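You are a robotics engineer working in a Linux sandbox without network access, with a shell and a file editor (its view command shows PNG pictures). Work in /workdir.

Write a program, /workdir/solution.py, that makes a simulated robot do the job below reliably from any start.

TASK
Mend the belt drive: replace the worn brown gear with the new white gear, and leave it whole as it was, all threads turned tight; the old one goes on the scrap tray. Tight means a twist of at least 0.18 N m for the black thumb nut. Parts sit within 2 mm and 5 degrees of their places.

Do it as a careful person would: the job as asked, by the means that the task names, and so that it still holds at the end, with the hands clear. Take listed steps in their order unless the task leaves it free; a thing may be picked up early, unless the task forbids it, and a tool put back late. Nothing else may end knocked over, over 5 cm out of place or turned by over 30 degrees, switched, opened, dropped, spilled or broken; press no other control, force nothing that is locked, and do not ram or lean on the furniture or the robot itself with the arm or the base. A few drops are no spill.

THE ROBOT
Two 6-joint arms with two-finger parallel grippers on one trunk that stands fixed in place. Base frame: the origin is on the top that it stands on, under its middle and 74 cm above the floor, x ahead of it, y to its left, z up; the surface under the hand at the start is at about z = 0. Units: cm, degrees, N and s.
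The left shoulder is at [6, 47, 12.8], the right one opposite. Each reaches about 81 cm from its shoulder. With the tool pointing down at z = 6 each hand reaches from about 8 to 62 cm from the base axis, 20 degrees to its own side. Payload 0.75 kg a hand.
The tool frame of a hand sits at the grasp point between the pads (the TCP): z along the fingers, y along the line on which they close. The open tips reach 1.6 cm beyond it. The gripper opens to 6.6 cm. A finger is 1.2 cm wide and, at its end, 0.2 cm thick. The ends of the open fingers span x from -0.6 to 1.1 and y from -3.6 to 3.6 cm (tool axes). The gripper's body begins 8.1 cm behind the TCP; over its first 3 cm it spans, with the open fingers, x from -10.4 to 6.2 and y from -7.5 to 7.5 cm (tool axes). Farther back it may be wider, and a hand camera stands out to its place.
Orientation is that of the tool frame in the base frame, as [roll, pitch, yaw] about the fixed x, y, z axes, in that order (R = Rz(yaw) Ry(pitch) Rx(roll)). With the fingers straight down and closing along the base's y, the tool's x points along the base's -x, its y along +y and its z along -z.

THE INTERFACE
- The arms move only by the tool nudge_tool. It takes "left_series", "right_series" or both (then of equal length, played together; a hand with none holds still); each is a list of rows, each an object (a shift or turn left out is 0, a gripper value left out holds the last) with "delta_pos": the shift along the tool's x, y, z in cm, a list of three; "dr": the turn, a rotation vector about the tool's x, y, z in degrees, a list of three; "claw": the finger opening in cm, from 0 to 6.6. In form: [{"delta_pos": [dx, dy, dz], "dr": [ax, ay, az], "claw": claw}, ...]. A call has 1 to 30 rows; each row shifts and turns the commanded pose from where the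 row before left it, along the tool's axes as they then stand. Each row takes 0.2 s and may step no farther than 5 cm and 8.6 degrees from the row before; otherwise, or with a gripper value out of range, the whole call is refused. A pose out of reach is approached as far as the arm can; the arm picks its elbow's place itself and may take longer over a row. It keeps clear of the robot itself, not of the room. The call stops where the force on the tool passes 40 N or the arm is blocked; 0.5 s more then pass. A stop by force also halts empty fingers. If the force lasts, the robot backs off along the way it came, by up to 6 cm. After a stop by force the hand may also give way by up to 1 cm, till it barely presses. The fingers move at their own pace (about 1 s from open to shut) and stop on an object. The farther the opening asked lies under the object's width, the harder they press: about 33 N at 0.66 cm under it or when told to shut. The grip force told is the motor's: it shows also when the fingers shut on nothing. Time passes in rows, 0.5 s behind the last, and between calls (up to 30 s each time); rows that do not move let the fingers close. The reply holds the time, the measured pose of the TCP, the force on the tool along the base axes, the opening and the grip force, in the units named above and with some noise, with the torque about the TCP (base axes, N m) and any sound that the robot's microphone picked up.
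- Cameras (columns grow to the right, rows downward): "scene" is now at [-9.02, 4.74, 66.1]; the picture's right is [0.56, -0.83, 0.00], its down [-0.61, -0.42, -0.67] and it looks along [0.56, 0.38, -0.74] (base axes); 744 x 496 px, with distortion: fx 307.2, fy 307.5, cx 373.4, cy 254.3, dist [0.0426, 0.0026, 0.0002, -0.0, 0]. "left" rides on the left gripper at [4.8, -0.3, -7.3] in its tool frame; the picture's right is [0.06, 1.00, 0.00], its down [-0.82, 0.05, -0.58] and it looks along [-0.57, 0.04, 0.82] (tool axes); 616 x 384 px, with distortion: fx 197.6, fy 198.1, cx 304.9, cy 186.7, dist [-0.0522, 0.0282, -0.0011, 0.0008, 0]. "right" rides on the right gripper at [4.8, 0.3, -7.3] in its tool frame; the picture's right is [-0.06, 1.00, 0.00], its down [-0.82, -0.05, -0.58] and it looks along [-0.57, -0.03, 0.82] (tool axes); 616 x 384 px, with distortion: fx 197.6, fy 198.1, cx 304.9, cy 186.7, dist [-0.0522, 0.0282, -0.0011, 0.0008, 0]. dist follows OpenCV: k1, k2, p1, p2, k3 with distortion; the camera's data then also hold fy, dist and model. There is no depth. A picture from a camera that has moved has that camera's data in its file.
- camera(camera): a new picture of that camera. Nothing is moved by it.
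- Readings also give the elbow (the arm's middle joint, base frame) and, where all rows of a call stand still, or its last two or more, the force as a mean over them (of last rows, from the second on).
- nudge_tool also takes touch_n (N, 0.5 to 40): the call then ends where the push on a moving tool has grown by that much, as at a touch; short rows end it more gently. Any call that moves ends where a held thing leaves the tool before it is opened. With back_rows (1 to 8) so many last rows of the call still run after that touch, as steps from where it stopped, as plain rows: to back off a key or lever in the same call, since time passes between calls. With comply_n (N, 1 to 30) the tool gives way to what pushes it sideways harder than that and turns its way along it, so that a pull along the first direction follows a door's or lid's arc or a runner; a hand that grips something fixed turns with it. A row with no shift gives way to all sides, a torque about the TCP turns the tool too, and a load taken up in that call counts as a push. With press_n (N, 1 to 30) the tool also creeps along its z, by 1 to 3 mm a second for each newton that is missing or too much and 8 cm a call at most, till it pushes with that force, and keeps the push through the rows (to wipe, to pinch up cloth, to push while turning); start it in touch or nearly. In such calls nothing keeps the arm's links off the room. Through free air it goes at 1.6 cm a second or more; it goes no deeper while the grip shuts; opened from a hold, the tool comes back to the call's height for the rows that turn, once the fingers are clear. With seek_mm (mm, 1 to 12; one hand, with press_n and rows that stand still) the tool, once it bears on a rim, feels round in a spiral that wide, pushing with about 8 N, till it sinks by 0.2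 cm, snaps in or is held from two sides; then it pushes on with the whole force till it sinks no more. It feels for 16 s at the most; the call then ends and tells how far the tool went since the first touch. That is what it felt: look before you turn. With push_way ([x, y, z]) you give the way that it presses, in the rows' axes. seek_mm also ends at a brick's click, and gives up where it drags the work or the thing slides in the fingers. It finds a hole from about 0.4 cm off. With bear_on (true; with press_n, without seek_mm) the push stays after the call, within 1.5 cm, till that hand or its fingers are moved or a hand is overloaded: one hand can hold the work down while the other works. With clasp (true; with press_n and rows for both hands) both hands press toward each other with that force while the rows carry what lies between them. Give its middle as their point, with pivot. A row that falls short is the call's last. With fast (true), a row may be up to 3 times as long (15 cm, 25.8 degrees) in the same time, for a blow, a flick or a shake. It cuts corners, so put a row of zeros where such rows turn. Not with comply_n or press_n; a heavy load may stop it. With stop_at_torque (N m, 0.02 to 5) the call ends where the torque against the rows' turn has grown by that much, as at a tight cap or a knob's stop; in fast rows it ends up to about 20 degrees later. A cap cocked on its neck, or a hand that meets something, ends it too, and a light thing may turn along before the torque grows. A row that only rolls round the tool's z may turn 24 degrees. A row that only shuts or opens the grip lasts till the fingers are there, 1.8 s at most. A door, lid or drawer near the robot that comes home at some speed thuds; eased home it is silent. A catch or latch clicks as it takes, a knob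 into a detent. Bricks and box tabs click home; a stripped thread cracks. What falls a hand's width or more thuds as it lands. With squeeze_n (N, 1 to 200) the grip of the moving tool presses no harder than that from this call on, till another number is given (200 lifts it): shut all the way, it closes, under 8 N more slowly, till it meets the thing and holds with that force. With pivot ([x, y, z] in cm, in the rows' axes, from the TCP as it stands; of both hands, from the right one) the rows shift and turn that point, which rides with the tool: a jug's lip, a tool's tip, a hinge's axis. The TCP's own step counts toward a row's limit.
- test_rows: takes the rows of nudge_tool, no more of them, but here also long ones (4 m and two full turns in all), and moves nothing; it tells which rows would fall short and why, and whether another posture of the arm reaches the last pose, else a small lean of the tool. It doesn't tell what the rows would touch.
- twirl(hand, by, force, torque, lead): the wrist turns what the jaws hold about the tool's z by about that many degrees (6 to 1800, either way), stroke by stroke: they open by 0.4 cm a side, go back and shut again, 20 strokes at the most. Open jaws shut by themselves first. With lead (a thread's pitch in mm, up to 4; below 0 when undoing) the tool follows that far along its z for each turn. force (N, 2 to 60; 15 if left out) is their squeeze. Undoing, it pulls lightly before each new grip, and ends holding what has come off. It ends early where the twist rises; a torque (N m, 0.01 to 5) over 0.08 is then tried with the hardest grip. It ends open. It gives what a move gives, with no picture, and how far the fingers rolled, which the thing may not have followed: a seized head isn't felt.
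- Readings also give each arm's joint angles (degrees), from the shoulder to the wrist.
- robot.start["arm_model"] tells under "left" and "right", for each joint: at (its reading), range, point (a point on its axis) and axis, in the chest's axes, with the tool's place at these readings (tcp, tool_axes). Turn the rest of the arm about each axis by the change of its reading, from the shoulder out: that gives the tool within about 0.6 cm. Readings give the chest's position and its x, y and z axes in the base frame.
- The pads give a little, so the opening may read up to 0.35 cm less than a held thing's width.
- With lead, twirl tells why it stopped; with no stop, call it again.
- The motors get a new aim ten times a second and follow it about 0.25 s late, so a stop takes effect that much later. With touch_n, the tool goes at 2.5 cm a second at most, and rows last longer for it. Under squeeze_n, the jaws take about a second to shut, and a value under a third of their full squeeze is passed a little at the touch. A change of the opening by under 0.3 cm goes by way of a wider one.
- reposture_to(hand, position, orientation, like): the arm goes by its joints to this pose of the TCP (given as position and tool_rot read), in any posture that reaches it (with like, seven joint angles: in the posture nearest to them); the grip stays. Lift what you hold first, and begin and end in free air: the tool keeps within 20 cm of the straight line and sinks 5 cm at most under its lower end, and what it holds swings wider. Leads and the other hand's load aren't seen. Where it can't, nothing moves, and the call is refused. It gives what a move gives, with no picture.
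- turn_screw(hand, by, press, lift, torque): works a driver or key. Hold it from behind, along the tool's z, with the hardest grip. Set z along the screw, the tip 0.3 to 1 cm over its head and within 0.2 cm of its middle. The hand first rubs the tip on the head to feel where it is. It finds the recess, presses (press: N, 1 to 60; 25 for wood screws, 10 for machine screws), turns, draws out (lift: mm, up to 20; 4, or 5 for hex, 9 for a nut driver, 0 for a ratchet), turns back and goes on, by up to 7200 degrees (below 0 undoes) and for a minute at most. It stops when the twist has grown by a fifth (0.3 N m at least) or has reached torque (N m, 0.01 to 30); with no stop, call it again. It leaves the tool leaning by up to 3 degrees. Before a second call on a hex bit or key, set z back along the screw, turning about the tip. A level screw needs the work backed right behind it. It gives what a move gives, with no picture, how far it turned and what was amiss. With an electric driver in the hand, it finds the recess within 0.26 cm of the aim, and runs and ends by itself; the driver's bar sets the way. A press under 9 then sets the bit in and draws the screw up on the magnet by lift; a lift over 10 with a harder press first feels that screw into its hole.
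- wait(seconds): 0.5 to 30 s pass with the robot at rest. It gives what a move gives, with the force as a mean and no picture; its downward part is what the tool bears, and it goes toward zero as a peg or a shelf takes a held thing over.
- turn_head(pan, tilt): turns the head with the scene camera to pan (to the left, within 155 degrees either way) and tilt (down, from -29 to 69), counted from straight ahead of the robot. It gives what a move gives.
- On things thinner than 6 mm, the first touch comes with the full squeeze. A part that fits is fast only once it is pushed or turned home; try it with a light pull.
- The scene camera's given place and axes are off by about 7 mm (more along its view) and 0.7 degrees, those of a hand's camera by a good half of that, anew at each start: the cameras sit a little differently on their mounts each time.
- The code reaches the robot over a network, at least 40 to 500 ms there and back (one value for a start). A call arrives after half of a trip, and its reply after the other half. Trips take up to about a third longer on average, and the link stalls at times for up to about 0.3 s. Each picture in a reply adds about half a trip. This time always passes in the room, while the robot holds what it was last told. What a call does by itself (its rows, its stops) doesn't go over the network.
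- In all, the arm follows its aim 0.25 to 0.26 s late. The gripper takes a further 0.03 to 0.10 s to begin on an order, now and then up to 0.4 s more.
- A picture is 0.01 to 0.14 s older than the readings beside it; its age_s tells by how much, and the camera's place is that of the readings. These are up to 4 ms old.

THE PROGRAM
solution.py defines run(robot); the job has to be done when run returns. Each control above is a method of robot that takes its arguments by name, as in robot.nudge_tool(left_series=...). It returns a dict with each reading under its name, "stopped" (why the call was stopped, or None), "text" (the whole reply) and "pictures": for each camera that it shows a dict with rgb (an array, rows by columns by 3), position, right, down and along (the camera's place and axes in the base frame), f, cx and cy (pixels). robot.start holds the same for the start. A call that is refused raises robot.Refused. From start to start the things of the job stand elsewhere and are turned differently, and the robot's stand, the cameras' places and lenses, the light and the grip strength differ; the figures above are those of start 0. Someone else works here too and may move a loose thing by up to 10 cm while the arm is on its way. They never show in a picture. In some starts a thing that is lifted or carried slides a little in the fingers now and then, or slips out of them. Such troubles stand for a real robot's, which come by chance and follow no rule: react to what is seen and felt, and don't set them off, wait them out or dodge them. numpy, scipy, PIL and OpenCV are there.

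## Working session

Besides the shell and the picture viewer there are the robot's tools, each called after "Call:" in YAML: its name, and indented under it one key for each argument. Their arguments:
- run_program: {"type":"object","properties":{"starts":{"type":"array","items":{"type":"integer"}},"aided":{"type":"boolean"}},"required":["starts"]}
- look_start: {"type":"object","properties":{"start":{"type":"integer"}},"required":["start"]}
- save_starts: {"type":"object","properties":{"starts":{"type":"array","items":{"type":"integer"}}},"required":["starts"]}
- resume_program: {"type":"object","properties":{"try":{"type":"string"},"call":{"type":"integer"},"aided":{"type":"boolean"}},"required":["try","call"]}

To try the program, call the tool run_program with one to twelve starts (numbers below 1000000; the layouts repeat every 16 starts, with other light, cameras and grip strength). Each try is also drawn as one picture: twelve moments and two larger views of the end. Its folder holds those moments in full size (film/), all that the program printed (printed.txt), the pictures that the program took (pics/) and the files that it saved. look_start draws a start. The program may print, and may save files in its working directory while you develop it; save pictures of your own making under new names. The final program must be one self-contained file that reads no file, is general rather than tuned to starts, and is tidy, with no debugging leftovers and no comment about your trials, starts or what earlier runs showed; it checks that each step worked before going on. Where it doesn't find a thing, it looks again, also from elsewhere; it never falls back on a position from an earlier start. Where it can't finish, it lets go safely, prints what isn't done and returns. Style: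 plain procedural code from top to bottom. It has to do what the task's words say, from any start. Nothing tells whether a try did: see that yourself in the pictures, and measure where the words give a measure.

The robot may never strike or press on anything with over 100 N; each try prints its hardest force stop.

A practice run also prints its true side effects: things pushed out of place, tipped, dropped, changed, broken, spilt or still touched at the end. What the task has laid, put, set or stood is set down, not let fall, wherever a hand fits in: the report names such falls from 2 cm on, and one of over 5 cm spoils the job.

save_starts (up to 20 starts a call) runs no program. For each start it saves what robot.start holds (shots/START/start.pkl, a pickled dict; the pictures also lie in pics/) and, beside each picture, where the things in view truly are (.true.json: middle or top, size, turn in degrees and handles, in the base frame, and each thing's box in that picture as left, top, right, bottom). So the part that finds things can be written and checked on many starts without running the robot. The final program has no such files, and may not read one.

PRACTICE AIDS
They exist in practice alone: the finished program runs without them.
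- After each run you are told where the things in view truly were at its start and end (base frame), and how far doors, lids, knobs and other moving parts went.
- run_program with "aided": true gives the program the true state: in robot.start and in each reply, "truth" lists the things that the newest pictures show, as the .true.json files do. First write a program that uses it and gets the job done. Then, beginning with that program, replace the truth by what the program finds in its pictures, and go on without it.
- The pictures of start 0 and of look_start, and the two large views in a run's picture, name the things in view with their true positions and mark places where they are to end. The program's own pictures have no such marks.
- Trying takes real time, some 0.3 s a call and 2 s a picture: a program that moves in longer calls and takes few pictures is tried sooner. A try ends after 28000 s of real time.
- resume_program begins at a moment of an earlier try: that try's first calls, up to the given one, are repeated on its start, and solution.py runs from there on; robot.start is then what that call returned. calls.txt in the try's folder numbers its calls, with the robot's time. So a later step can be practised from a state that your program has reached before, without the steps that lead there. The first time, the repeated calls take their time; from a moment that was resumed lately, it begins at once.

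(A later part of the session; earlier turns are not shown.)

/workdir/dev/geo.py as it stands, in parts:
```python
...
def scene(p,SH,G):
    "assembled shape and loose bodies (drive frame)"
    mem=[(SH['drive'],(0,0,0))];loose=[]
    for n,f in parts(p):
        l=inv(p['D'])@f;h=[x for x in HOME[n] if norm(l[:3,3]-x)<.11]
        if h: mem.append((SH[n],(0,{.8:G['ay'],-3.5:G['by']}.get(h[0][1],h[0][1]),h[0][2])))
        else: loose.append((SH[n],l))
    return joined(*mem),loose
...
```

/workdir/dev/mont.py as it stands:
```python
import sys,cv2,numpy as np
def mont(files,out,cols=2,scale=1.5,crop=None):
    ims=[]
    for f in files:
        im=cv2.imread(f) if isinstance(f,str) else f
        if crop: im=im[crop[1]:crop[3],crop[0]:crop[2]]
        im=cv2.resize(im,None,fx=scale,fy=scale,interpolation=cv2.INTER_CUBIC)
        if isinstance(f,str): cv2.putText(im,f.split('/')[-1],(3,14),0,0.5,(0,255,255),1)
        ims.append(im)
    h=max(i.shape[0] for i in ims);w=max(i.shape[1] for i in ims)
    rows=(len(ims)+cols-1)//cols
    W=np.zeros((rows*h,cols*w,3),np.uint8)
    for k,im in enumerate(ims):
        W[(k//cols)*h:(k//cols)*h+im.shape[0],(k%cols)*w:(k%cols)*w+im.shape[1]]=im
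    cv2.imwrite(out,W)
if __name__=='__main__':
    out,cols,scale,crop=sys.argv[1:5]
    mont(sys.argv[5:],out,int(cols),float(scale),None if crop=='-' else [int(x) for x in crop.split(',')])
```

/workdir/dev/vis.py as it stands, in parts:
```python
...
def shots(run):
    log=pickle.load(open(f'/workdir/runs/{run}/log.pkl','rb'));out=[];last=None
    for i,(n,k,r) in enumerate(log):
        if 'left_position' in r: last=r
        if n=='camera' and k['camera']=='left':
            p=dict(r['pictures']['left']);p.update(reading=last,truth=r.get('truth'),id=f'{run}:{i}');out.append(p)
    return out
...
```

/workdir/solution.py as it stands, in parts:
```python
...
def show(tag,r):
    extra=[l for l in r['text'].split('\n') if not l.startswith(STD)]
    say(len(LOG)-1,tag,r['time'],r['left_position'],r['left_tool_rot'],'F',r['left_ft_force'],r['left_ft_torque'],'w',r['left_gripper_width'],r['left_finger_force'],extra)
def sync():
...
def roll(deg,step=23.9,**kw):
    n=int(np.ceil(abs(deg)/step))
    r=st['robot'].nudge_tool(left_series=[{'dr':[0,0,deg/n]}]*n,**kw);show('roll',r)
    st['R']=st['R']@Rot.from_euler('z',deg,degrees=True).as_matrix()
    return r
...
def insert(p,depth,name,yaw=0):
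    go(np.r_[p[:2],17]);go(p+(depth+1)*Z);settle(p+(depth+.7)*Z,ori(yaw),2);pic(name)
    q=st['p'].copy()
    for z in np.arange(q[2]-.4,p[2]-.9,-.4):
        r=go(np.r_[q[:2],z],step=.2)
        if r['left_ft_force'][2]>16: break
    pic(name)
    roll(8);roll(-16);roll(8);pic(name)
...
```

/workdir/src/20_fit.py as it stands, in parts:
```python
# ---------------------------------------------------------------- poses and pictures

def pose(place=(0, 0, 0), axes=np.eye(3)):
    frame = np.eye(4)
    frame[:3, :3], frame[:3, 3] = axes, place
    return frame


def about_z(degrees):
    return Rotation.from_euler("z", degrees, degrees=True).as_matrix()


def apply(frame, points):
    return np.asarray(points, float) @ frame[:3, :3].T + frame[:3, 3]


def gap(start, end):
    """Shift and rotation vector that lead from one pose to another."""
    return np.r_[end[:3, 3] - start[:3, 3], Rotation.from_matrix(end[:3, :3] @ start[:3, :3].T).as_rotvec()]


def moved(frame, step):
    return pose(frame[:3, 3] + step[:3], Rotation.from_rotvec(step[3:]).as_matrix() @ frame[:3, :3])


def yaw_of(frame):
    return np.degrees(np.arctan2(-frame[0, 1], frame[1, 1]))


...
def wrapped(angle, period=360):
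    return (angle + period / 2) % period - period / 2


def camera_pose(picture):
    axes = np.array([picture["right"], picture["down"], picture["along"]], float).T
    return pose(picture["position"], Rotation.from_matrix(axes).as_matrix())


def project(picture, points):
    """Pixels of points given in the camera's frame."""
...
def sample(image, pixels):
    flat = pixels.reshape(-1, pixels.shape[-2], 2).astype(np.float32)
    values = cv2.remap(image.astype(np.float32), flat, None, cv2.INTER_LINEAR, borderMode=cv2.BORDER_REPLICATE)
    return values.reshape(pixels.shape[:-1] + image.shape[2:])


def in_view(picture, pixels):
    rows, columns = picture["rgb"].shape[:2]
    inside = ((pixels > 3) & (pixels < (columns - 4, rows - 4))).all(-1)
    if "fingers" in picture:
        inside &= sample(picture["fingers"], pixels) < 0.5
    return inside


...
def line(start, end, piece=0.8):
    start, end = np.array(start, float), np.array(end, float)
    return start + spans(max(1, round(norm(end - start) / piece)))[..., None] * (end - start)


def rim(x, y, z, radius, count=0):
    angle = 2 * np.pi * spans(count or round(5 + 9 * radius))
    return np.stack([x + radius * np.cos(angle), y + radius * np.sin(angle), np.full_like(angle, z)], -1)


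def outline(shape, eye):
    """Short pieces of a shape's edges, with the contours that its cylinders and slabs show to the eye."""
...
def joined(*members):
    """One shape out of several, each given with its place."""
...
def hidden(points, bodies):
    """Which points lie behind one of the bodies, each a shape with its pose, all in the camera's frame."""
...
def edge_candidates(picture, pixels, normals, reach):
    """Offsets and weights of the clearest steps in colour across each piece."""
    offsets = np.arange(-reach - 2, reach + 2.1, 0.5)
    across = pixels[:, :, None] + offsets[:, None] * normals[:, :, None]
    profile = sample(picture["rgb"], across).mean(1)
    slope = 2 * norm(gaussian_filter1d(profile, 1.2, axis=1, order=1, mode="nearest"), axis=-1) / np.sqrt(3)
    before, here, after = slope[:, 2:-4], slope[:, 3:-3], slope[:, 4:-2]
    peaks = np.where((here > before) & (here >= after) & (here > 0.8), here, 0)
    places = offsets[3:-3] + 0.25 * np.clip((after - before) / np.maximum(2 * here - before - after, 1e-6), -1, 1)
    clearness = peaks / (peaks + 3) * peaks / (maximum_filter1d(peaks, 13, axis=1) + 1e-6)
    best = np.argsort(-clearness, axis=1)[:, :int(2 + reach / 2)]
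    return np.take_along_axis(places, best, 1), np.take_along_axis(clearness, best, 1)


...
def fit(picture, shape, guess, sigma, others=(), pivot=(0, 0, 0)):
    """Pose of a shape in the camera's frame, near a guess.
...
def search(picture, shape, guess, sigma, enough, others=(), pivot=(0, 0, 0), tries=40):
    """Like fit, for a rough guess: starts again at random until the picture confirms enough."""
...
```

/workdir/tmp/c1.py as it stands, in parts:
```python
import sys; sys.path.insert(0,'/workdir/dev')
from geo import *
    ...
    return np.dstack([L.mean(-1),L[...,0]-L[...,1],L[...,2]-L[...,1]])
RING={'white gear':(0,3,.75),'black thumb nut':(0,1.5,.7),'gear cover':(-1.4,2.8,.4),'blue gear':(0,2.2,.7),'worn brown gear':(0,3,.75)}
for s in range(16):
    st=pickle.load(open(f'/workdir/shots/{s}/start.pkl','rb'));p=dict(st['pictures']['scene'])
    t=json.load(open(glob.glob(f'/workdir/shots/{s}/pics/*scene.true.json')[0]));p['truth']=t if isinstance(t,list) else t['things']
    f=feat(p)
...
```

View /workdir/tmp/a.png

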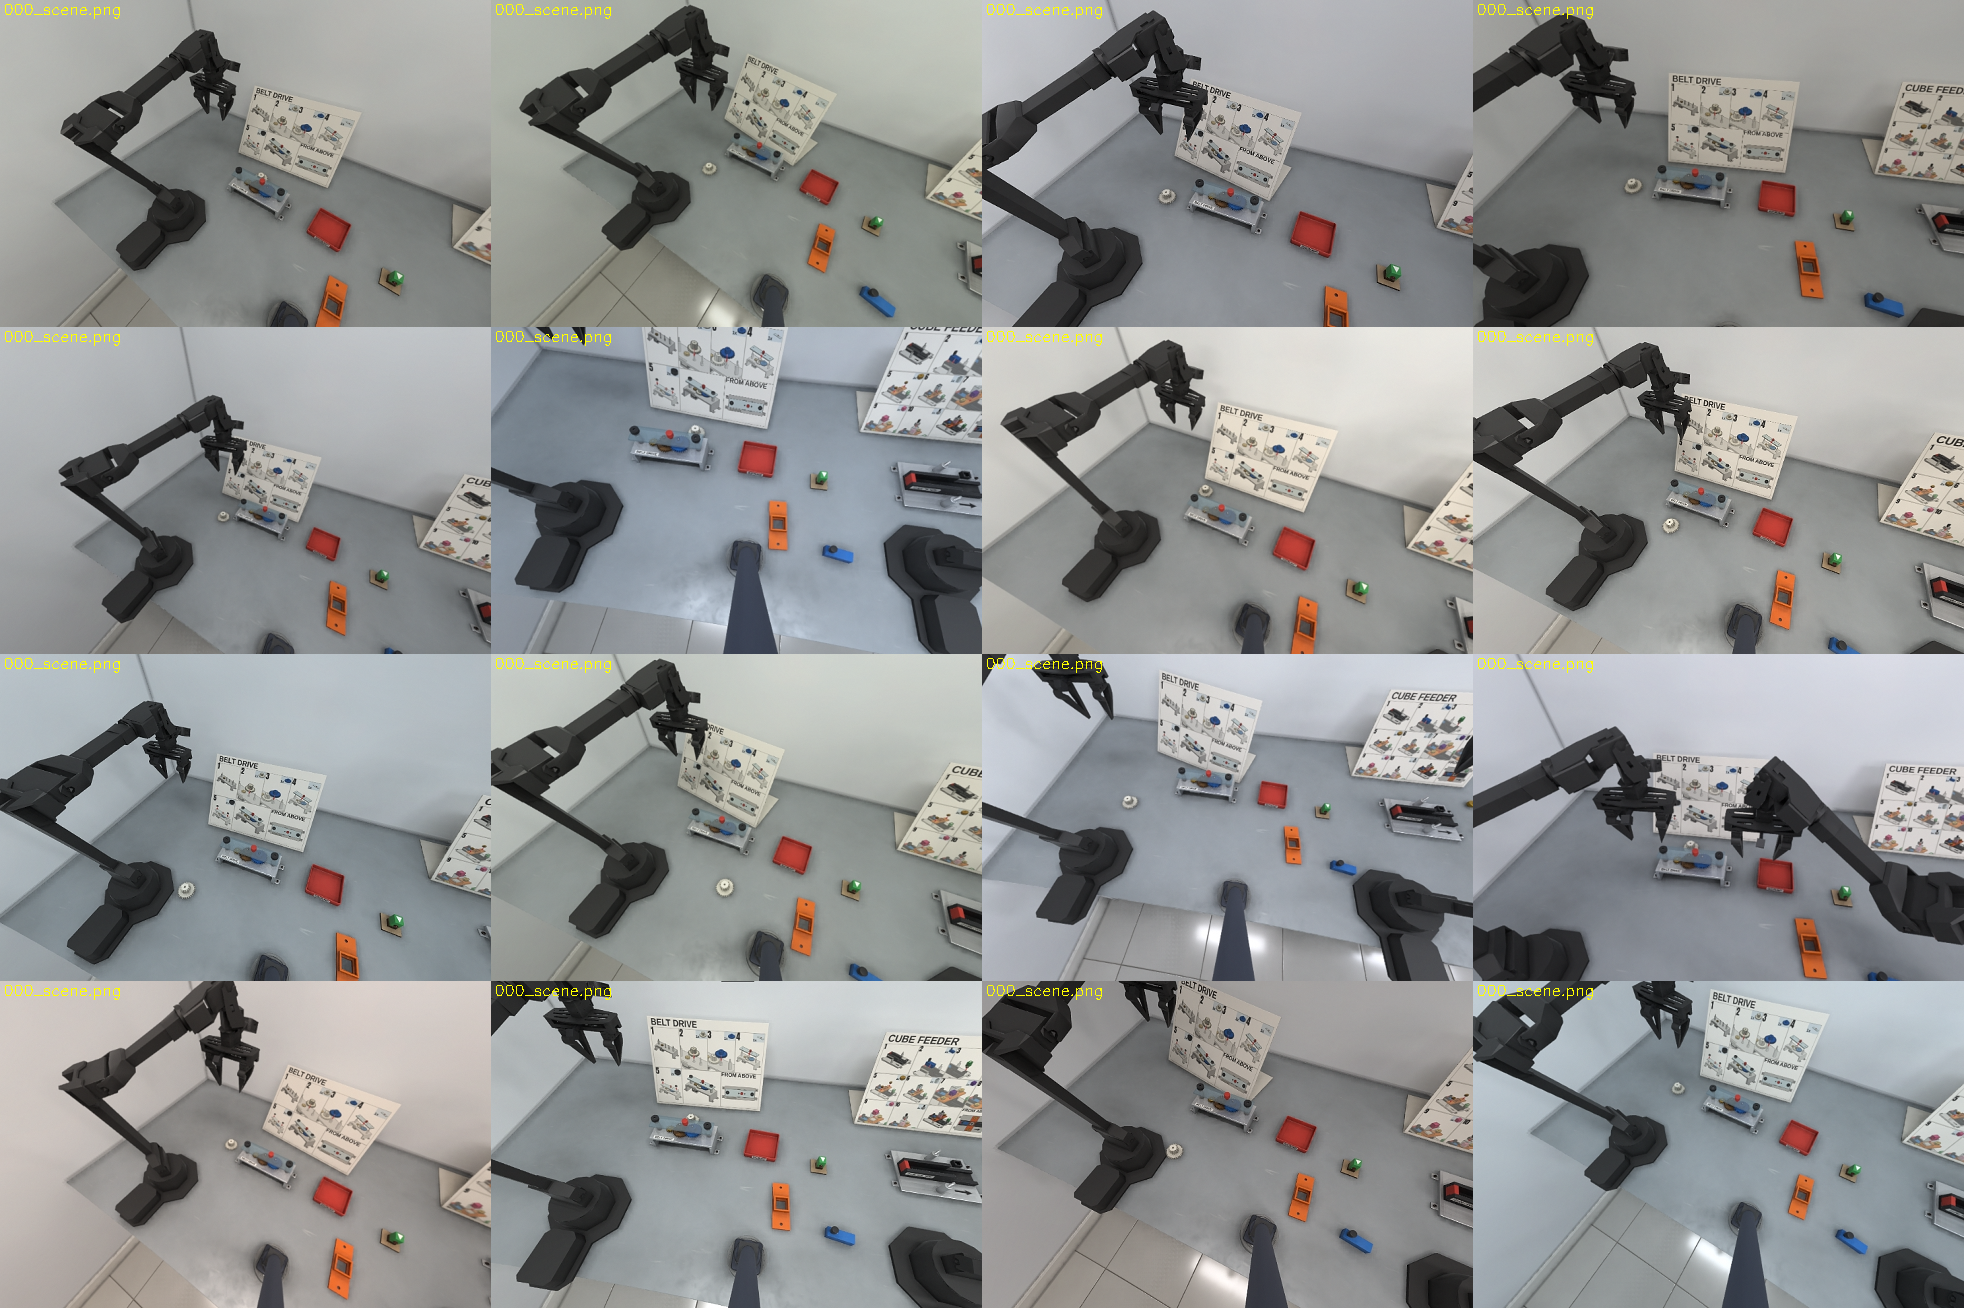

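```bash
cd /workdir && cat > src/00_head.py <<'EOF'
"""Mends the belt drive with the left arm: swaps the worn brown gear for the new white one.

Poses are 4 x 4 matrices in cm, with the table at z = 0. The hand camera's mount is measured on the
fingers, and the arm's joint offsets on the drive. Each part is then located by its edges, where it
lies and again in the hand.
"""
from types import SimpleNamespace

import cv2
import numpy as np
from numpy.linalg import inv, norm
from scipy import ndimage
from scipy.optimize import least_squares
from scipy.spatial.transform import Rotation

EOF
sed -i 's/gaussian_filter1d(/ndimage.gaussian_filter1d(/; s/maximum_filter1d(/ndimage.maximum_filter1d(/' src/20_fit.py
cat > src/30_shapes.py <<'EOF'


# ---------------------------------------------------------------- the things of the job
# A shape lists its edges, and as (x, y, foot, top, size) its visible cylinders (flanks) and boxes (slabs)
# and the cylinders (solids) and plates (sheets) that hide what is behind them.

POST = {"edges": [rim(0, 0, 5.21, 0.8), rim(0, 0, 8.7, 0.8), rim(0, 0, 10.52, 0.19, 5)],
        "flanks": [(0, 0, 5.3, 8.6, 0.8), (0, 0, 8.8, 10.3, 0.28)],
        "solids": [(0, 0, 5.21, 8.7, 0.8), (0, 0, 8.7, 10.3, 0.28)]}
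FOOT = {"edges": [rim(0, 0, 0.5, 0.39, 6)]}
AXLES = [(0, 0.75, 5.5, 8.9, 0.295), (0, -3.5, 6.5, 8.9, 0.295), (0, -3.5, 5.25, 6.3, 0.7)]
PLATE = {"edges": [rim(0, 4.8, 6.23, 0.967), rim(0, 4.8, 6.5, 0.245), rim(0, -3.5, 6.33, 0.7), rim(0, -3.5, 5.21, 0.7)],
         "flanks": AXLES, "solids": AXLES + [(0, 4.8, 5.4, 6.0, 1.4)], "sheets": [(0, 0, 4.9, 5.2, 4.6, 10.9)],
         "slabs": [(0, 0, 5.16, 5.16, 4.45, 10.75)]
         + [(x, y, 0.25, 0.25, 0.87, 0.96) for x in (-3, 3) for y in (-11.6, 11.6)]}
FRAME = joined((PLATE, (0, 0, 0)), (POST, (0, 8.8, 0)), (POST, (0, -8.8, 0)),
               *[(FOOT, (x, y, 0)) for x in (-3, 3) for y in (-11.8, 11.8)])
NUT = {"edges": [rim(0, 0, 1.48, 1.246, 20), rim(0, 0, 1.5, 0.32), rim(0, 0, 0.54, 1.253, 20)],
       "flanks": [(0, 0, 0.6, 1.4, 1.253)], "solids": [(0, 0, 0.54, 1.48, 1.25), (0, 0, 0, 0.5, 0.7)]}
COVER = {"edges": [rim(0, 0, 2.72, 0.955)], "slabs": [(0, 1.38, 0.02, 0.6, 2.5, 10.4)],
         "flanks": [(0, 0, 1.3, 2.7, 0.975)], "solids": [(0, 0, 0.6, 2.72, 0.96)]}
HUB_GEAR = {"edges": [rim(0, 0, 0.78, 2.565), rim(0, 0, 0.78, 1.1), rim(0, 0, 2.17, 1.1), rim(0, 0, 2.2, 0.35)],
            "flanks": [(0, 0, 0.9, 2.0, 1.1)], "solids": [(0, 0, 0, 0.78, 3), (0, 0, 0.78, 2.17, 1.1)]}
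DOUBLE_GEAR = {"edges": [rim(0, 0, 0.82, 2.567), rim(0, 0, 3.0, 1.159), rim(0, 0, 3.0, 0.34)],
               "solids": [(0, 0, 0, 0.82, 3), (0, 0, 0.82, 2.8, 1.6)]}
TRAY = {"edges": [], "slabs": [(0, 0, 2.1, 2.1, 5.5, 5.5)]}

# Colours as (log brightness, log red over green, log blue over green) against the table's, with their spreads.
BLACK = ((-1.3, 0.02, 0.01), (0.55, 0.12, 0.12))
RED = ((-0.6, 0.98, -0.11), (0.8, 0.3, 0.15))
BLUE = ((-0.7, -0.63, 0.47), (0.8, 0.22, 0.18))
BROWN = ((-0.6, 0.3, -0.37), (0.8, 0.12, 0.13))
WHITE = ((0.0, 0.04, -0.08), (0.8, 0.04, 0.04))


def kind(shape, colour, patch, height, radius, seat=None, grip=0.0, width=0.0, entry=0.0, period=0):
    """patch: height and radius of the disc that shows the colour; seat: its place on the drive; grip: the TCP's
    height over its foot; entry: how far over the seat it meets its pin; period: of its looks in yaw, if it shows."""
    return SimpleNamespace(**locals())


PARTS = {
    "first nut": kind(NUT, BLACK, (1.2, 1.2), 1.5, 1.3, (0, 8.8, 9.3), 2.0, 2.45, 1.2),
    "second nut": kind(NUT, BLACK, (1.2, 1.2), 1.5, 1.3, (0, -8.8, 9.3), 2.0, 2.45, 1.2),
    "cover": kind(COVER, RED, (2.2, 1.0), 2.8, 12, (0, -1.38, 8.7), 2.85, 1.87, 1.8, 360),
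    "blue gear": kind(HUB_GEAR, BLUE, (0.8, 2.6), 2.2, 3, (0, -3.5, 6.35), 2.75, 2.08, 3.0),
    "brown gear": kind(DOUBLE_GEAR, BROWN, (1.0, 2.6), 3.0, 3, (0, 0.75, 5.4), 2.85, 3.02, 3.9),
    "white gear": kind(DOUBLE_GEAR, WHITE, (1.0, 2.6), 3.0, 3, (0, 0.75, 5.4), 2.85, 3.02, 3.9),
    "tray": kind(TRAY, RED, (1.5, 5.5), 2.2, 7.8, period=90),
}

# Corners on one finger (tool axes, y counted from its pad), and which of them are joined by straight edges.
FINGER = np.array([(0.855, 0.047, 1.748), (-0.122, -0.006, 1.6), (1.888, 2.419, -3.513), (-2.219, 0.579, -4.229),
                   (1.045, 0.62, -4.315), (1.724, 0.699, -5.029), (1.354, 0.735, -5.564), (-0.868, 0.718, -5.562)])
FINGER_EDGES = [(0, 2), (0, 1), (1, 3), (4, 5), (6, 7)]
FINGER_CONTOUR = np.vstack([FINGER[[3, 1, 0, 2]], [(2.4, 2.6, -3.9), (2.4, 7, -3.9), (-3, 7, -7), (-3, 0.6, -6.5)]])
EOF
cat > src/40_arm.py <<'EOF'


# ---------------------------------------------------------------- moving the arm

JOINTS = [0, 1, 3, 4, 5, 6]
SOFTNESS = np.array([0.6, 0.27, 0.26, 0.7, 0.6, 0.6])   # degrees by which a joint's aim leads it for each N m
SLACK = np.array([0.16, 0.36, 0.38, 0.05, 0.17, 0.02])  # the lead at which a joint overcomes its friction
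DOWN = np.diag([-1.0, 1.0, -1.0])
UP = np.array([0.0, 0.0, 1.0])
TRAVEL_HEIGHT = 16.0
WIDE_OPEN = 6.6


def upright(place, yaw):
    """Tool pose with the fingers straight down."""
    return pose(place, about_z(yaw) @ DOWN)


def raised(frame, height):
    return pose(height * UP) @ frame


def joint_angles(reading):
    return np.array(reading["left_joint angles"], float)[JOINTS]


def read_pose(reading, side="left"):
    axes = Rotation.from_euler("xyz", reading[side + "_tool_rot"], degrees=True).as_matrix()
    return pose(reading[side + "_position"], axes)


def arm_pose(job, angles):
    """The tool's pose at these joint angles, and its change for each degree of each joint."""
    axes, points = np.array(job.arm["axis"])[JOINTS], np.array(job.arm["point"])[JOINTS]
    turns = Rotation.from_rotvec(axes * (angles - np.array(job.arm["at"])[JOINTS])[:, None], degrees=True)
    frame = job.chest
    for joint, turn in enumerate(turns.as_matrix()):
        frame = frame @ pose(points[joint] - turn @ points[joint], turn)
        axes[joint], points[joint] = frame[:3, :3] @ axes[joint], apply(frame, points[joint])
    frame = frame @ pose(job.arm["tcp"], np.transpose(job.arm["tool_axes"]))
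    return frame, np.radians(np.vstack([np.cross(axes, frame[:3, 3] - points).T, axes.T]))


def hand_pose(job, reading=None, offsets=None):
    """Where the tool truly is: its reading, corrected by the six joint offsets and the one in height."""
    reading, offsets = reading or job.reading, job.offsets if offsets is None else offsets
    angles = joint_angles(reading)
    error = gap(arm_pose(job, angles)[0], arm_pose(job, angles + offsets[:6])[0])
    return raised(moved(read_pose(reading), error), offsets[6])


def angles_for(job, goal):
    """The joint readings at which the tool truly has this pose."""
    angles = joint_angles(job.reading)
    for _ in range(25):
        frame, rates = arm_pose(job, angles + job.offsets[:6])
        angles += np.clip(np.linalg.solve(rates, gap(raised(frame, job.offsets[6]), goal)), -20, 20)
    return wrapped(angles)


def joint_lead(job):
    """By how much each joint's aim leads it, judged from the friction that shows in the force reading."""
    frame, rates = arm_pose(job, joint_angles(job.reading))
    at_wrist = rates[:3] + np.cross(rates[3:].T, -20 * frame[:3, 2]).T
    load = np.r_[(job.reading["left_ft_force"] @ at_wrist)[:3] / 100, (job.reading["left_ft_torque"] @ rates[3:])[3:]]
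    return -SOFTNESS * np.degrees(load)


def rows_along(poses):
    steps = [gap(np.eye(4), inv(before) @ after) for before, after in zip(poses, poses[1:])]
    return [{"delta_pos": step[:3].tolist(), "dr": np.degrees(step[3:]).tolist()} for step in steps]


def rows_between(job, first, last, pace):
    """Rows that lead the TCP straight from one set of joint angles to another."""
    start, end = arm_pose(job, first)[0], arm_pose(job, last)[0]
    change = last - first
    turn = max(abs(change[0] - change[5]), np.degrees(norm(gap(start, end)[3:])), abs(change[5]) / 2)
    parts = np.linspace(0, 1, 2 + int(max(norm(gap(start, end)[:3]) / pace, turn / 7)))
    return rows_along([pose((1 - part) * start[:3, 3] + part * end[:3, 3],
                            arm_pose(job, first + part * change)[0][:3, :3]) for part in parts])


def play(job, rows, **options):
    """Runs rows on the left arm; tells whether they ran to their end."""
    for first in range(0, len(rows), 30):
        job.reading = job.robot.nudge_tool(left_series=rows[first:first + 30], **options)
        if job.reading["stopped"]:
            return False
    return True


def move(job, goal, pace=3.0, **options):
    """One straight move to a true pose, with each joint aimed ahead by what its friction takes."""
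    way = angles_for(job, goal) - angles_for(job, hand_pose(job))
    angles, lead = joint_angles(job.reading), joint_lead(job)
    ahead = np.sign(way) * np.clip(np.sign(way) * lead, SLACK, 1.8 * SLACK)
    ahead = np.where(abs(way) > 0.06, ahead, np.clip(lead, -SLACK, SLACK))
    return play(job, rows_between(job, angles + lead, angles + way + ahead, pace), **options)


def settle(job, goal, within=0.05):
    """Repeats a move till the tool is there; tells whether it got there."""
    for _ in range(8):
        miss = gap(hand_pose(job), goal)
        note('  settle', miss[:3], np.degrees(miss[3:]), 'way', angles_for(job, goal) - angles_for(job, hand_pose(job)), 'lead', joint_lead(job))  #DEV
        if norm(miss[:2]) < within and abs(miss[2]) < 0.05 + within and norm(miss[3:]) < 0.008 + 0.05 * within:
            return True
        if not move(job, goal):
            break
    return norm(gap(hand_pose(job), goal)[:3]) < 0.15 + within


def set_claw(job, opening, **options):
    play(job, [{"claw": float(opening)}], **options)
    return job.reading["left_gripper_width"]


def roll_rows(degrees, step=23.9):
    count = int(abs(degrees) / step) + 1
    return [{"dr": [0, 0, degrees / count]}] * count


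def hand_yaw(job):
    return yaw_of(hand_pose(job))


def travel(job, goal):
    """Up, across, and down to the goal."""
    here = hand_pose(job)
    if norm(gap(here, goal)[:2]) > 2 or norm(gap(here, goal)[3:]) > 0.3:
        if here[2, 3] < TRAVEL_HEIGHT - 1:
            move(job, raised(here, TRAVEL_HEIGHT - here[2, 3]))
        if goal[2, 3] < TRAVEL_HEIGHT - 1:
            settle(job, raised(goal, TRAVEL_HEIGHT - goal[2, 3]), 0.6)
    return settle(job, goal, 0.4)


def clear_right_hand(job):
    """Draws the right hand back to its own side."""
    start = read_pose(job.reading, "right")
    if start[1, 3] > -35:
        corners = [start[:3, 3], (*start[:2, 3], max(start[2, 3], 30)), (28, -45, 30)]
        places = np.vstack([np.linspace(a, b, 2 + int(norm(np.subtract(a, b)) / 4)) for a, b in zip(corners, corners[1:])])
        job.reading = job.robot.nudge_tool(right_series=rows_along([pose(place, start[:3, :3]) for place in places]))
EOF
cat > src/50_see.py <<'EOF'


# ---------------------------------------------------------------- looking

CELL = 0.25
GRID = np.stack(np.meshgrid(np.arange(-5, 70, CELL), np.arange(-30, 75, CELL), [0.0], indexing="ij"), -1)[:, :, 0]


def finger_shape(opening):
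    edges = np.concatenate([line(FINGER[a], FINGER[b], 0.55) for a, b in FINGER_EDGES]) + (0, opening / 2, 0)
    return {"edges": [edges, edges * (1, -1, 1)]}


def finger_mask(picture, mount, opening):
    corners = FINGER_CONTOUR + (0, opening / 2, 0)
    contour = np.concatenate([line(a, b) for a, b in zip(corners, np.roll(corners, -1, 0))]).reshape(-1, 3)
    mask = np.zeros(picture["rgb"].shape[:2], np.uint8)
    for side in (1, -1):
        cv2.fillPoly(mask, [project(picture, apply(inv(mount), contour * (1, side, 1))).round().astype(np.int32)], 1)
    return cv2.dilate(mask, np.ones((5, 5), np.uint8))


def with_colours(picture):
    """Adds each pixel's brightness and hue, measured against the table that fills most of the view."""
    logs = np.log(cv2.GaussianBlur(picture["rgb"].astype(np.float32), (0, 0), 0.8) + 8)
    pixels, visible = table_pixels(picture, GRID[40:200:4, 120:340:4])
    logs -= np.median(sample(logs, pixels)[visible] if visible.sum() > 50 else logs.reshape(-1, 3), 0)
    picture["colours"] = np.dstack([logs.mean(-1), logs[..., 0] - logs[..., 1], logs[..., 2] - logs[..., 1]])
    return picture


def look(job):
    picture = dict(job.robot.camera(camera="left")["pictures"]["left"])
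    picture["eye"] = hand_pose(job) @ job.mount
    picture["fingers"] = finger_mask(picture, job.mount, job.reading["left_gripper_width"])
    keep(job, picture)  #DEV
    return with_colours(picture)


def look_from_head(job):
    picture = dict(job.robot.camera(camera="scene")["pictures"]["scene"])
    picture["eye"] = pose(job.head_shift) @ camera_pose(picture)
    keep(job, picture)  #DEV
    return with_colours(picture)


def table_pixels(picture, points):
    """Pixels of points of the room, and whether they are in view."""
    local = apply(inv(picture["eye"]), points)
    pixels = project(picture, local)
    return pixels, in_view(picture, pixels) & (local[..., 2] > 1)


def likeness(picture, colour, points):
    """How like the colour the picture is at these points of the room (0 to 1), and which of them are in view."""
    pixels, visible = table_pixels(picture, points)
    alike = np.exp(-0.5 * (((picture["colours"] - colour[0]) / colour[1]) ** 4).sum(-1))
    return sample(alike, pixels) * visible, visible


def disc(radius):
    offsets = np.arange(-int(radius / CELL), int(radius / CELL) + 1) * CELL
    return (np.hypot(*np.meshgrid(offsets, offsets)) <= radius).astype(float)


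def patches(picture, colour, height, radius):
    """Places of lone level patches of this colour and size, the clearest first."""
    alike, visible = likeness(picture, colour, GRID + height * UP)
    layers = np.dstack([alike, visible])
    inner, gap_, outer = (cv2.filter2D(layers, -1, disc(r)) for r in (radius, 1.5 * radius + 0.3, 1.5 * radius + 1.3))
    ring = outer - gap_
    score = (inner[..., 0] - 0.3 * inner[..., 1]) / (0.7 * disc(radius).sum()) - ring[..., 0] / (ring[..., 1] + 1)
    score = cv2.GaussianBlur(score, (0, 0), 0.3 * radius / CELL)
    peaks = (score == ndimage.maximum_filter(score, int(2 * radius / CELL))) & (score > 0.2)
    return GRID[peaks][np.argsort(-score[peaks])][:6]


def spot_drive(picture):
    """Rough pose of the whole drive, by its red knob between the two black nuts; None if it doesn't show."""
    turns = np.array([about_z(yaw) for yaw in range(0, 360, 2)])
    best, best_score = None, 0.45
    for knob in patches(picture, RED, 10.9, 1.0):
        scores = []
        for y in (-7.42, 10.18):
            on, beside = (likeness(picture, BLACK, knob + rim(0, y, 10.4, radius).reshape(-1, 3) @ turns.mT)[0].mean(1)
                          for radius in (0.9, 2.3))
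            scores.append(on - beside)
        score = ndimage.gaussian_filter1d(np.min(scores, 0), 1, mode="wrap")
        if score.max() > best_score:
            best, best_score = pose(knob, turns[score.argmax()]) @ pose((0, 1.38, 0)), score.max()
    note('spot_drive', best_score)  #DEV
    return best


def seat_of(job, name):
    return job.drive @ pose(PARTS[name].seat)


def bodies(job, picture, without=()):
    """The things that may hide others, each with its pose in the camera's frame."""
    things = [(PARTS[name].shape, frame) for name, frame in job.places.items() if name not in without]
    if job.held and job.held not in without:
        things.append((PARTS[job.held].shape, hand_pose(job) @ job.hold))
    if "drive" not in without:
        things.append((FRAME, job.drive))
    return [(shape, inv(picture["eye"]) @ frame) for shape, frame in things]


def sight_drive(job, picture, guess=None, sigma=(0.08, 0.08, 0.08, 0.5, 0.5, 0.5)):
    """Measures the hand against the drive, and refits the arm's offsets and the drive's place to all such sightings."""
    shape = joined((FRAME, (0, 0, 0)), *[(PARTS[name].shape, PARTS[name].seat) for name in job.untouched])
    guess = job.drive if guess is None else guess
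    pivot = (*(inv(guess) @ hand_pose(job))[:2, 3].clip(-9, 9), 10)
    found, agreement, _ = search(picture, shape, inv(picture["eye"]) @ guess, sigma, 0.5,
                                 bodies(picture=picture, job=job, without=["drive", *job.untouched]), pivot, 8)
    note('sight', agreement, *dev_gap(picture["eye"] @ inv(job.mount), job.drive @ inv(found) @ inv(job.mount)))  #DEV
    if agreement < 0.4:
        return False
    job.sightings = job.sightings[:6] + job.sightings[6:][-5:] + [(job.reading, inv(job.mount @ found))]

    def misfit(values):
        drive = pose((*values[7:9], 0), about_z(values[9]))
        misses = [gap(hand_pose(job, reading, values), drive @ hand) / ((0.03,) * 3 + (0.004,) * 3)
                  for reading, hand in job.sightings]
        expected = np.r_[values[:7] / (1, 0.5, 0.5, 3, 3, 3, 0.3), wrapped(values[9] - job.first_yaw) / 3]
        return np.concatenate([expected, *misses, misses[-1]])

    values = least_squares(misfit, np.r_[job.offsets, job.drive[:2, 3], yaw_of(job.drive)], max_nfev=6).x
    job.offsets, job.drive = values[:7], pose((*values[7:9], 0), about_z(values[9]))
    picture["eye"] = hand_pose(job) @ job.mount
    job.places.update({name: seat_of(job, name) for name in job.untouched})
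    note('  offsets', values)  #DEV
    return True


def measure_mount(job):
    """Finds where the hand camera truly sits, from the fingers in its picture."""
    for opening in (WIDE_OPEN, 5.0, 3.5):
        opening = set_claw(job, opening)
        picture = job.robot.camera(camera="left")["pictures"]["left"]
        given = inv(read_pose(job.reading)) @ camera_pose(picture)
        found, agreement, _ = search(picture, finger_shape(opening), inv(given), (0.45,) * 3 + (0.25,) * 3, 0.8,
                                     pivot=given[:3, 3], tries=80)
        start = pose(inv(found)[:3, 3], given[:3, :3])
        found, agreement, _ = fit(picture, finger_shape(opening), inv(start), (0.1,) * 3 + (0.35,) * 3, pivot=start[:3, 3])
        note('mount', agreement, *dev_gap(given, inv(found)))  #DEV
        if agreement > 0.72:
            job.mount = inv(found)
            return
    raise RuntimeError("the fingers don't show clearly in the hand camera")


def working_yaw(job):
    """The hand's yaw at the drive: the fingers close along it, and the camera is on the robot's side."""
    return wrapped(yaw_of(job.drive) + 30, 180) - 30


def find_drive(job):
    """Finds the drive from the head, then measures it and the arm with the hand camera."""
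    for pan, tilt in ((35, 52), (10, 55), (60, 55), (35, 40), (-20, 55)):
        job.reading = job.robot.turn_head(pan=pan, tilt=tilt)
        from_head = job.drive = spot_drive(look_from_head(job))
        if from_head is not None:
            break
        move(job, upright((22, 58, 30), 0))
    else:
        raise RuntimeError("the drive is nowhere to be seen")
    job.first_yaw = yaw_of(job.drive)
    move(job, raised(hand_pose(job), max(0, 24 - hand_pose(job)[2, 3])))
    move(job, upright(apply(job.drive, (0, 0, 21)), working_yaw(job)) @ pose((-1, 0, 0)))
    measure_mount(job)
    for along, height, turn in ((0, 21, 0), (0, 17, 0), (-8, 16, 0), (-3, 19, -70), (3, 19, 70), (8, 16, 0)):
        move(job, upright(apply(job.drive, (0, along, height)), working_yaw(job) + turn) @ pose((-1, 0, 0)))
        picture = look(job)
        if job.sightings:
            sight_drive(job, picture, sigma=(0.25, 0.25, 0.25, 1, 1, 1))
        else:
            sight_drive(job, picture, spot_drive(picture), (0.3, 0.3, 0.6, 3, 3, 2))
    if len(job.sightings) < 4:
        raise RuntimeError("the hand camera can't make out the drive")
    job.head_shift = gap(from_head, job.drive)[:3]


def locate(job, picture, name, guess, sigma, tries=4):
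    """A part's pose near a guess, if both its edges and its colour show there."""
    part = PARTS[name]
    found, agreement, _ = search(picture, part.shape, inv(picture["eye"]) @ guess, sigma, 0.6,
                                 bodies(job, picture, [name]), (0, 0, part.patch[0]), tries)
    found = picture["eye"] @ found
    alike, visible = likeness(picture, part.colour, apply(found, rim(0, 0, part.patch[0], 0.8 * part.patch[1])))
    note('locate', name, agreement, alike.sum() / max(visible.sum(), 1), *dev_gap(guess, found))  #DEV
    return found if agreement > 0.4 and alike.sum() > 0.5 * visible.sum() else None


def spot_part(job, picture, name, floor=0.0):
    """Looks for a part all over a picture, first near its last place."""
    part = PARTS[name]
    places = list(patches(picture, part.colour, floor + part.patch[0], part.patch[1]))
    yaws = list(range(0, part.period, 15)) or [0]
    for other, frame in job.places.items():
        if other == name:
            places.sort(key=lambda place: norm(place - frame[:3, 3]) > 2.5)
            yaws = [yaw + yaw_of(frame) for yaw in sorted(yaws, key=lambda yaw: abs(wrapped(yaw, part.period or 360)))]
        elif PARTS[other].colour == part.colour:
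            places = [place for place in places if norm(place[:2] - frame[:2, 3]) > 2]
    for place in places:
        for yaw in yaws:
            sigma = (0.2 + 0.08 * part.patch[1],) * 2 + (0.08, 0.5, 0.5, 5 if part.period else 0.01)
            found = locate(job, picture, name, pose(place + floor * UP, about_z(yaw)), sigma, 0 if part.period else 3)
            if found is not None:
                return found
    return None


def bare_table(job, picture):
    """The cells that this picture shows as bare table."""
    colours = picture["colours"]
    plain = (ndimage.gaussian_gradient_magnitude(colours[..., 0], 1.2) < 0.022) & (colours[..., 0] > -0.6)
    plain &= norm(cv2.GaussianBlur(colours[..., 1:], (0, 0), 1.5), axis=-1) < 0.045
    pixels, visible = table_pixels(picture, GRID)
    visible &= ~hidden(apply(inv(picture["eye"]), GRID), [({"sheets": PLATE["sheets"]}, inv(picture["eye"]) @ job.drive)])
    labels, _ = ndimage.label(ndimage.binary_opening(visible & (sample(plain, pixels) > 0.5), disc(0.5)))
    return (labels > 0) & (np.bincount(labels.ravel())[labels] * CELL ** 2 > 40), visible
EOF
cat > dev/devtail.py <<'EOF'


# ---- development only
import pickle, time, traceback
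LOG = []
np.set_printoptions(precision=2, suppress=True, linewidth=200)
def note(*a):
    with open('say.txt', 'a') as f:
        print(len(LOG) - 1, *[round(float(x), 2) if isinstance(x, (float, np.floating)) else x for x in a], file=f)
def dev_gap(a, b):
    d = gap(a, b); return d[:3], np.degrees(d[3:]).round(1)
def snapshot(job):
    import copy
    return {k: copy.copy(v) for k, v in vars(job).items() if k not in ('robot', 'bare')}
def keep(job, picture):
    LOG[-1][2]['job'] = snapshot(job); LOG[-1][2]['eye'] = picture['eye']; JOB[:] = [job]
JOB = []
STD = ('time', 'left_', 'right_', 'chest', 'head pan', 'left joints', 'right joints', 'truth')
class Wrap:
    def __init__(s, r):
        s.r = r; s.start = r.start; s.Refused = r.Refused; LOG.append(('start', {}, s.slim(r.start)))
    def slim(s, o):
        return {**o, 'pictures': {c: {k: v for k, v in p.items() if k != 'rgb'} for c, p in (o.get('pictures') or {}).items()}}
    def __getattr__(s, n):
        def f(**k):
            o = getattr(s.r, n)(**k); LOG.append((n, k, s.slim(o)))
            extra = [l for l in o['text'].split('\n') if l and not l.startswith(STD)]
            if extra and n != 'camera': note('!!', n, o.get('time'), extra)
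            return o
        return f
_run = globals().get('experiment', run)
def run(robot):
    t = time.process_time()
    try:
        _run(Wrap(robot))
    except BaseException:
        note(traceback.format_exc()); raise
    finally:
        print('calls', len(LOG), 'pics', sum(l[0] == 'camera' for l in LOG), 'cpu', round(time.process_time() - t))
        pickle.dump(LOG, open('log.pkl', 'wb'))
EOF
cat > dev/build.sh <<'EOF'
#!/bin/bash
# build.sh dev [experiment.py] | final
cd /workdir
if [ "$1" = final ]; then cat src/*.py | grep -v '#DEV' > solution.py
else cat src/*.py $2 dev/devtail.py > solution.py; fi
python3 -c "import ast;ast.parse(open('solution.py').read())" && wc -l solution.py
EOF
cat > dev/lib.py <<'EOF'
import glob,pickle,json,sys,time
for f in sorted(glob.glob('/workdir/src/*.py')): exec(compile(open(f).read(),f,'exec'))
from mont import mont
np.set_printoptions(precision=2,suppress=True,linewidth=170)
VERB=[False]
def note(*a):
    if VERB[0]: print(*[round(float(x),2) if isinstance(x,(float,np.floating)) else x for x in a])
def keep(*a): pass
def dev_gap(a,b):
    d=gap(a,b);return d[:3],np.degrees(d[3:]).round(1)
def draw(p,bods,s=3,crop=None):
    im=cv2.resize(np.ascontiguousarray(p['rgb'][...,::-1]).astype(np.uint8),None,fx=s,fy=s,interpolation=cv2.INTER_CUBIC)
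    for k,(shape,F) in enumerate(bods):
        P=apply(F,outline(shape,inv(F)[:3,3]));u=project(p,P);ok=(in_view(p,u)&~hidden(P,bods)).all(1)
        for x,y in ((u[ok][:,::2].reshape(-1,2)+.5)*s-.5):
            cv2.circle(im,(int(x*16),int(y*16)),10,[(0,0,255),(0,255,0),(255,0,255),(0,255,255),(255,255,0),(0,128,255),(0,255,0)][k%7],-1,cv2.LINE_AA,4)
    if crop: im=im[int(crop[1]*s):int(crop[3]*s),int(crop[0]*s):int(crop[2]*s)].copy()
    cv2.putText(im,str(p.get('id','')),(3,14),0,0.5,(0,255,255),1)
    return im
_L={}
def log(run):
    if run not in _L: _L[run]=pickle.load(open(f'/workdir/runs/{run}/log.pkl','rb'))
    return _L[run]
def pics(run): return [i for i,l in enumerate(log(run)) if l[0]=='camera']
def at(run,i):
    "job state and picture of log entry i"
    n,k,r=log(run)[i];c=k['camera'];p=dict(r['pictures'][c])
    idx=[j for j,l in enumerate(log(run)) if j and c in l[2]['pictures']]
    files=sorted(glob.glob(f'/workdir/runs/{run}/pics/*_{c}.png'),key=lambda f:int(f.split('/')[-1].split('_')[0]))[-len(idx):]
    p['rgb']=cv2.imread(files[idx.index(i)])[...,::-1].copy();p['id']=f'{run}:{i}';p['truth']=r.get('truth')
    if 'job' not in r: return None,p
    job=SimpleNamespace(**r['job']);p['eye']=r['eye']
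    if c=='left': p['fingers']=finger_mask(p,job.mount,job.reading['left_gripper_width'])
    return job,with_colours(p)
EOF
cat > tmp/s1.py <<'EOF'
import sys; sys.path.insert(0,'/workdir/dev')
from lib import *
ims=[]
for s in range(16):
    st=pickle.load(open(f'/workdir/shots/{s}/start.pkl','rb'));p=dict(st['pictures']['scene'])
    t=json.load(open(glob.glob(f'/workdir/shots/{s}/pics/*scene.true.json')[0]));t=t if isinstance(t,list) else t['things']
    T={x['name']:np.array(x['centre']) for x in t if 'centre' in x}
    t0=time.time();p['eye']=camera_pose(p);with_colours(p);VERB[0]=True;D=spot_drive(p);VERB[0]=False
    job=SimpleNamespace(drive=D,places={},held=None)
    w=patches(p,WHITE,1,2.6);tr=patches(p,RED,1.5,5.5)
    print(s,D[:2,3]-T['gear cover'][:2],round(yaw_of(D)),'white',[round(float(norm(x[:2]-T['white gear'][:2])),1) for x in w],'tray',[round(float(norm(x[:2]-T['scrap tray'][:2])),1) for x in tr],round(time.time()-t0,1),st['head pan, tilt'],p['position'])
    b,v=bare_table(job,p);u,_=table_pixels(p,GRID);im=(sample(p['rgb'],u)*v[...,None])[...,::-1];im[b]=im[b]*[.7,1.2,.7];ims.append(np.ascontiguousarray(im.clip(0,255).astype(np.uint8)[::-1,::-1]))
mont(ims,'/workdir/tmp/a.png',4,1.1)
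EOF
python3 tmp/s1.py | paste - -
```

```text
spot_drive 0.74	Traceback (most recent call last):
  File "/workdir/tmp/s1.py", line 11, in <module>
    print(s,D[:2,3]-T['gear cover'][:2],round(yaw_of(D)),'white',[round(float(norm(x[:2]-T['white gear'][:2])),1) for x in w],'tray',[round(float(norm(x[:2]-T['scrap tray'][:2])),1) for x in tr],round(time.time()-t0,1),st['head pan, tilt'],p['position'])
                                                                                                                                                             ~^^^^^^^^^^^^^^
KeyError: 'scrap tray'
```

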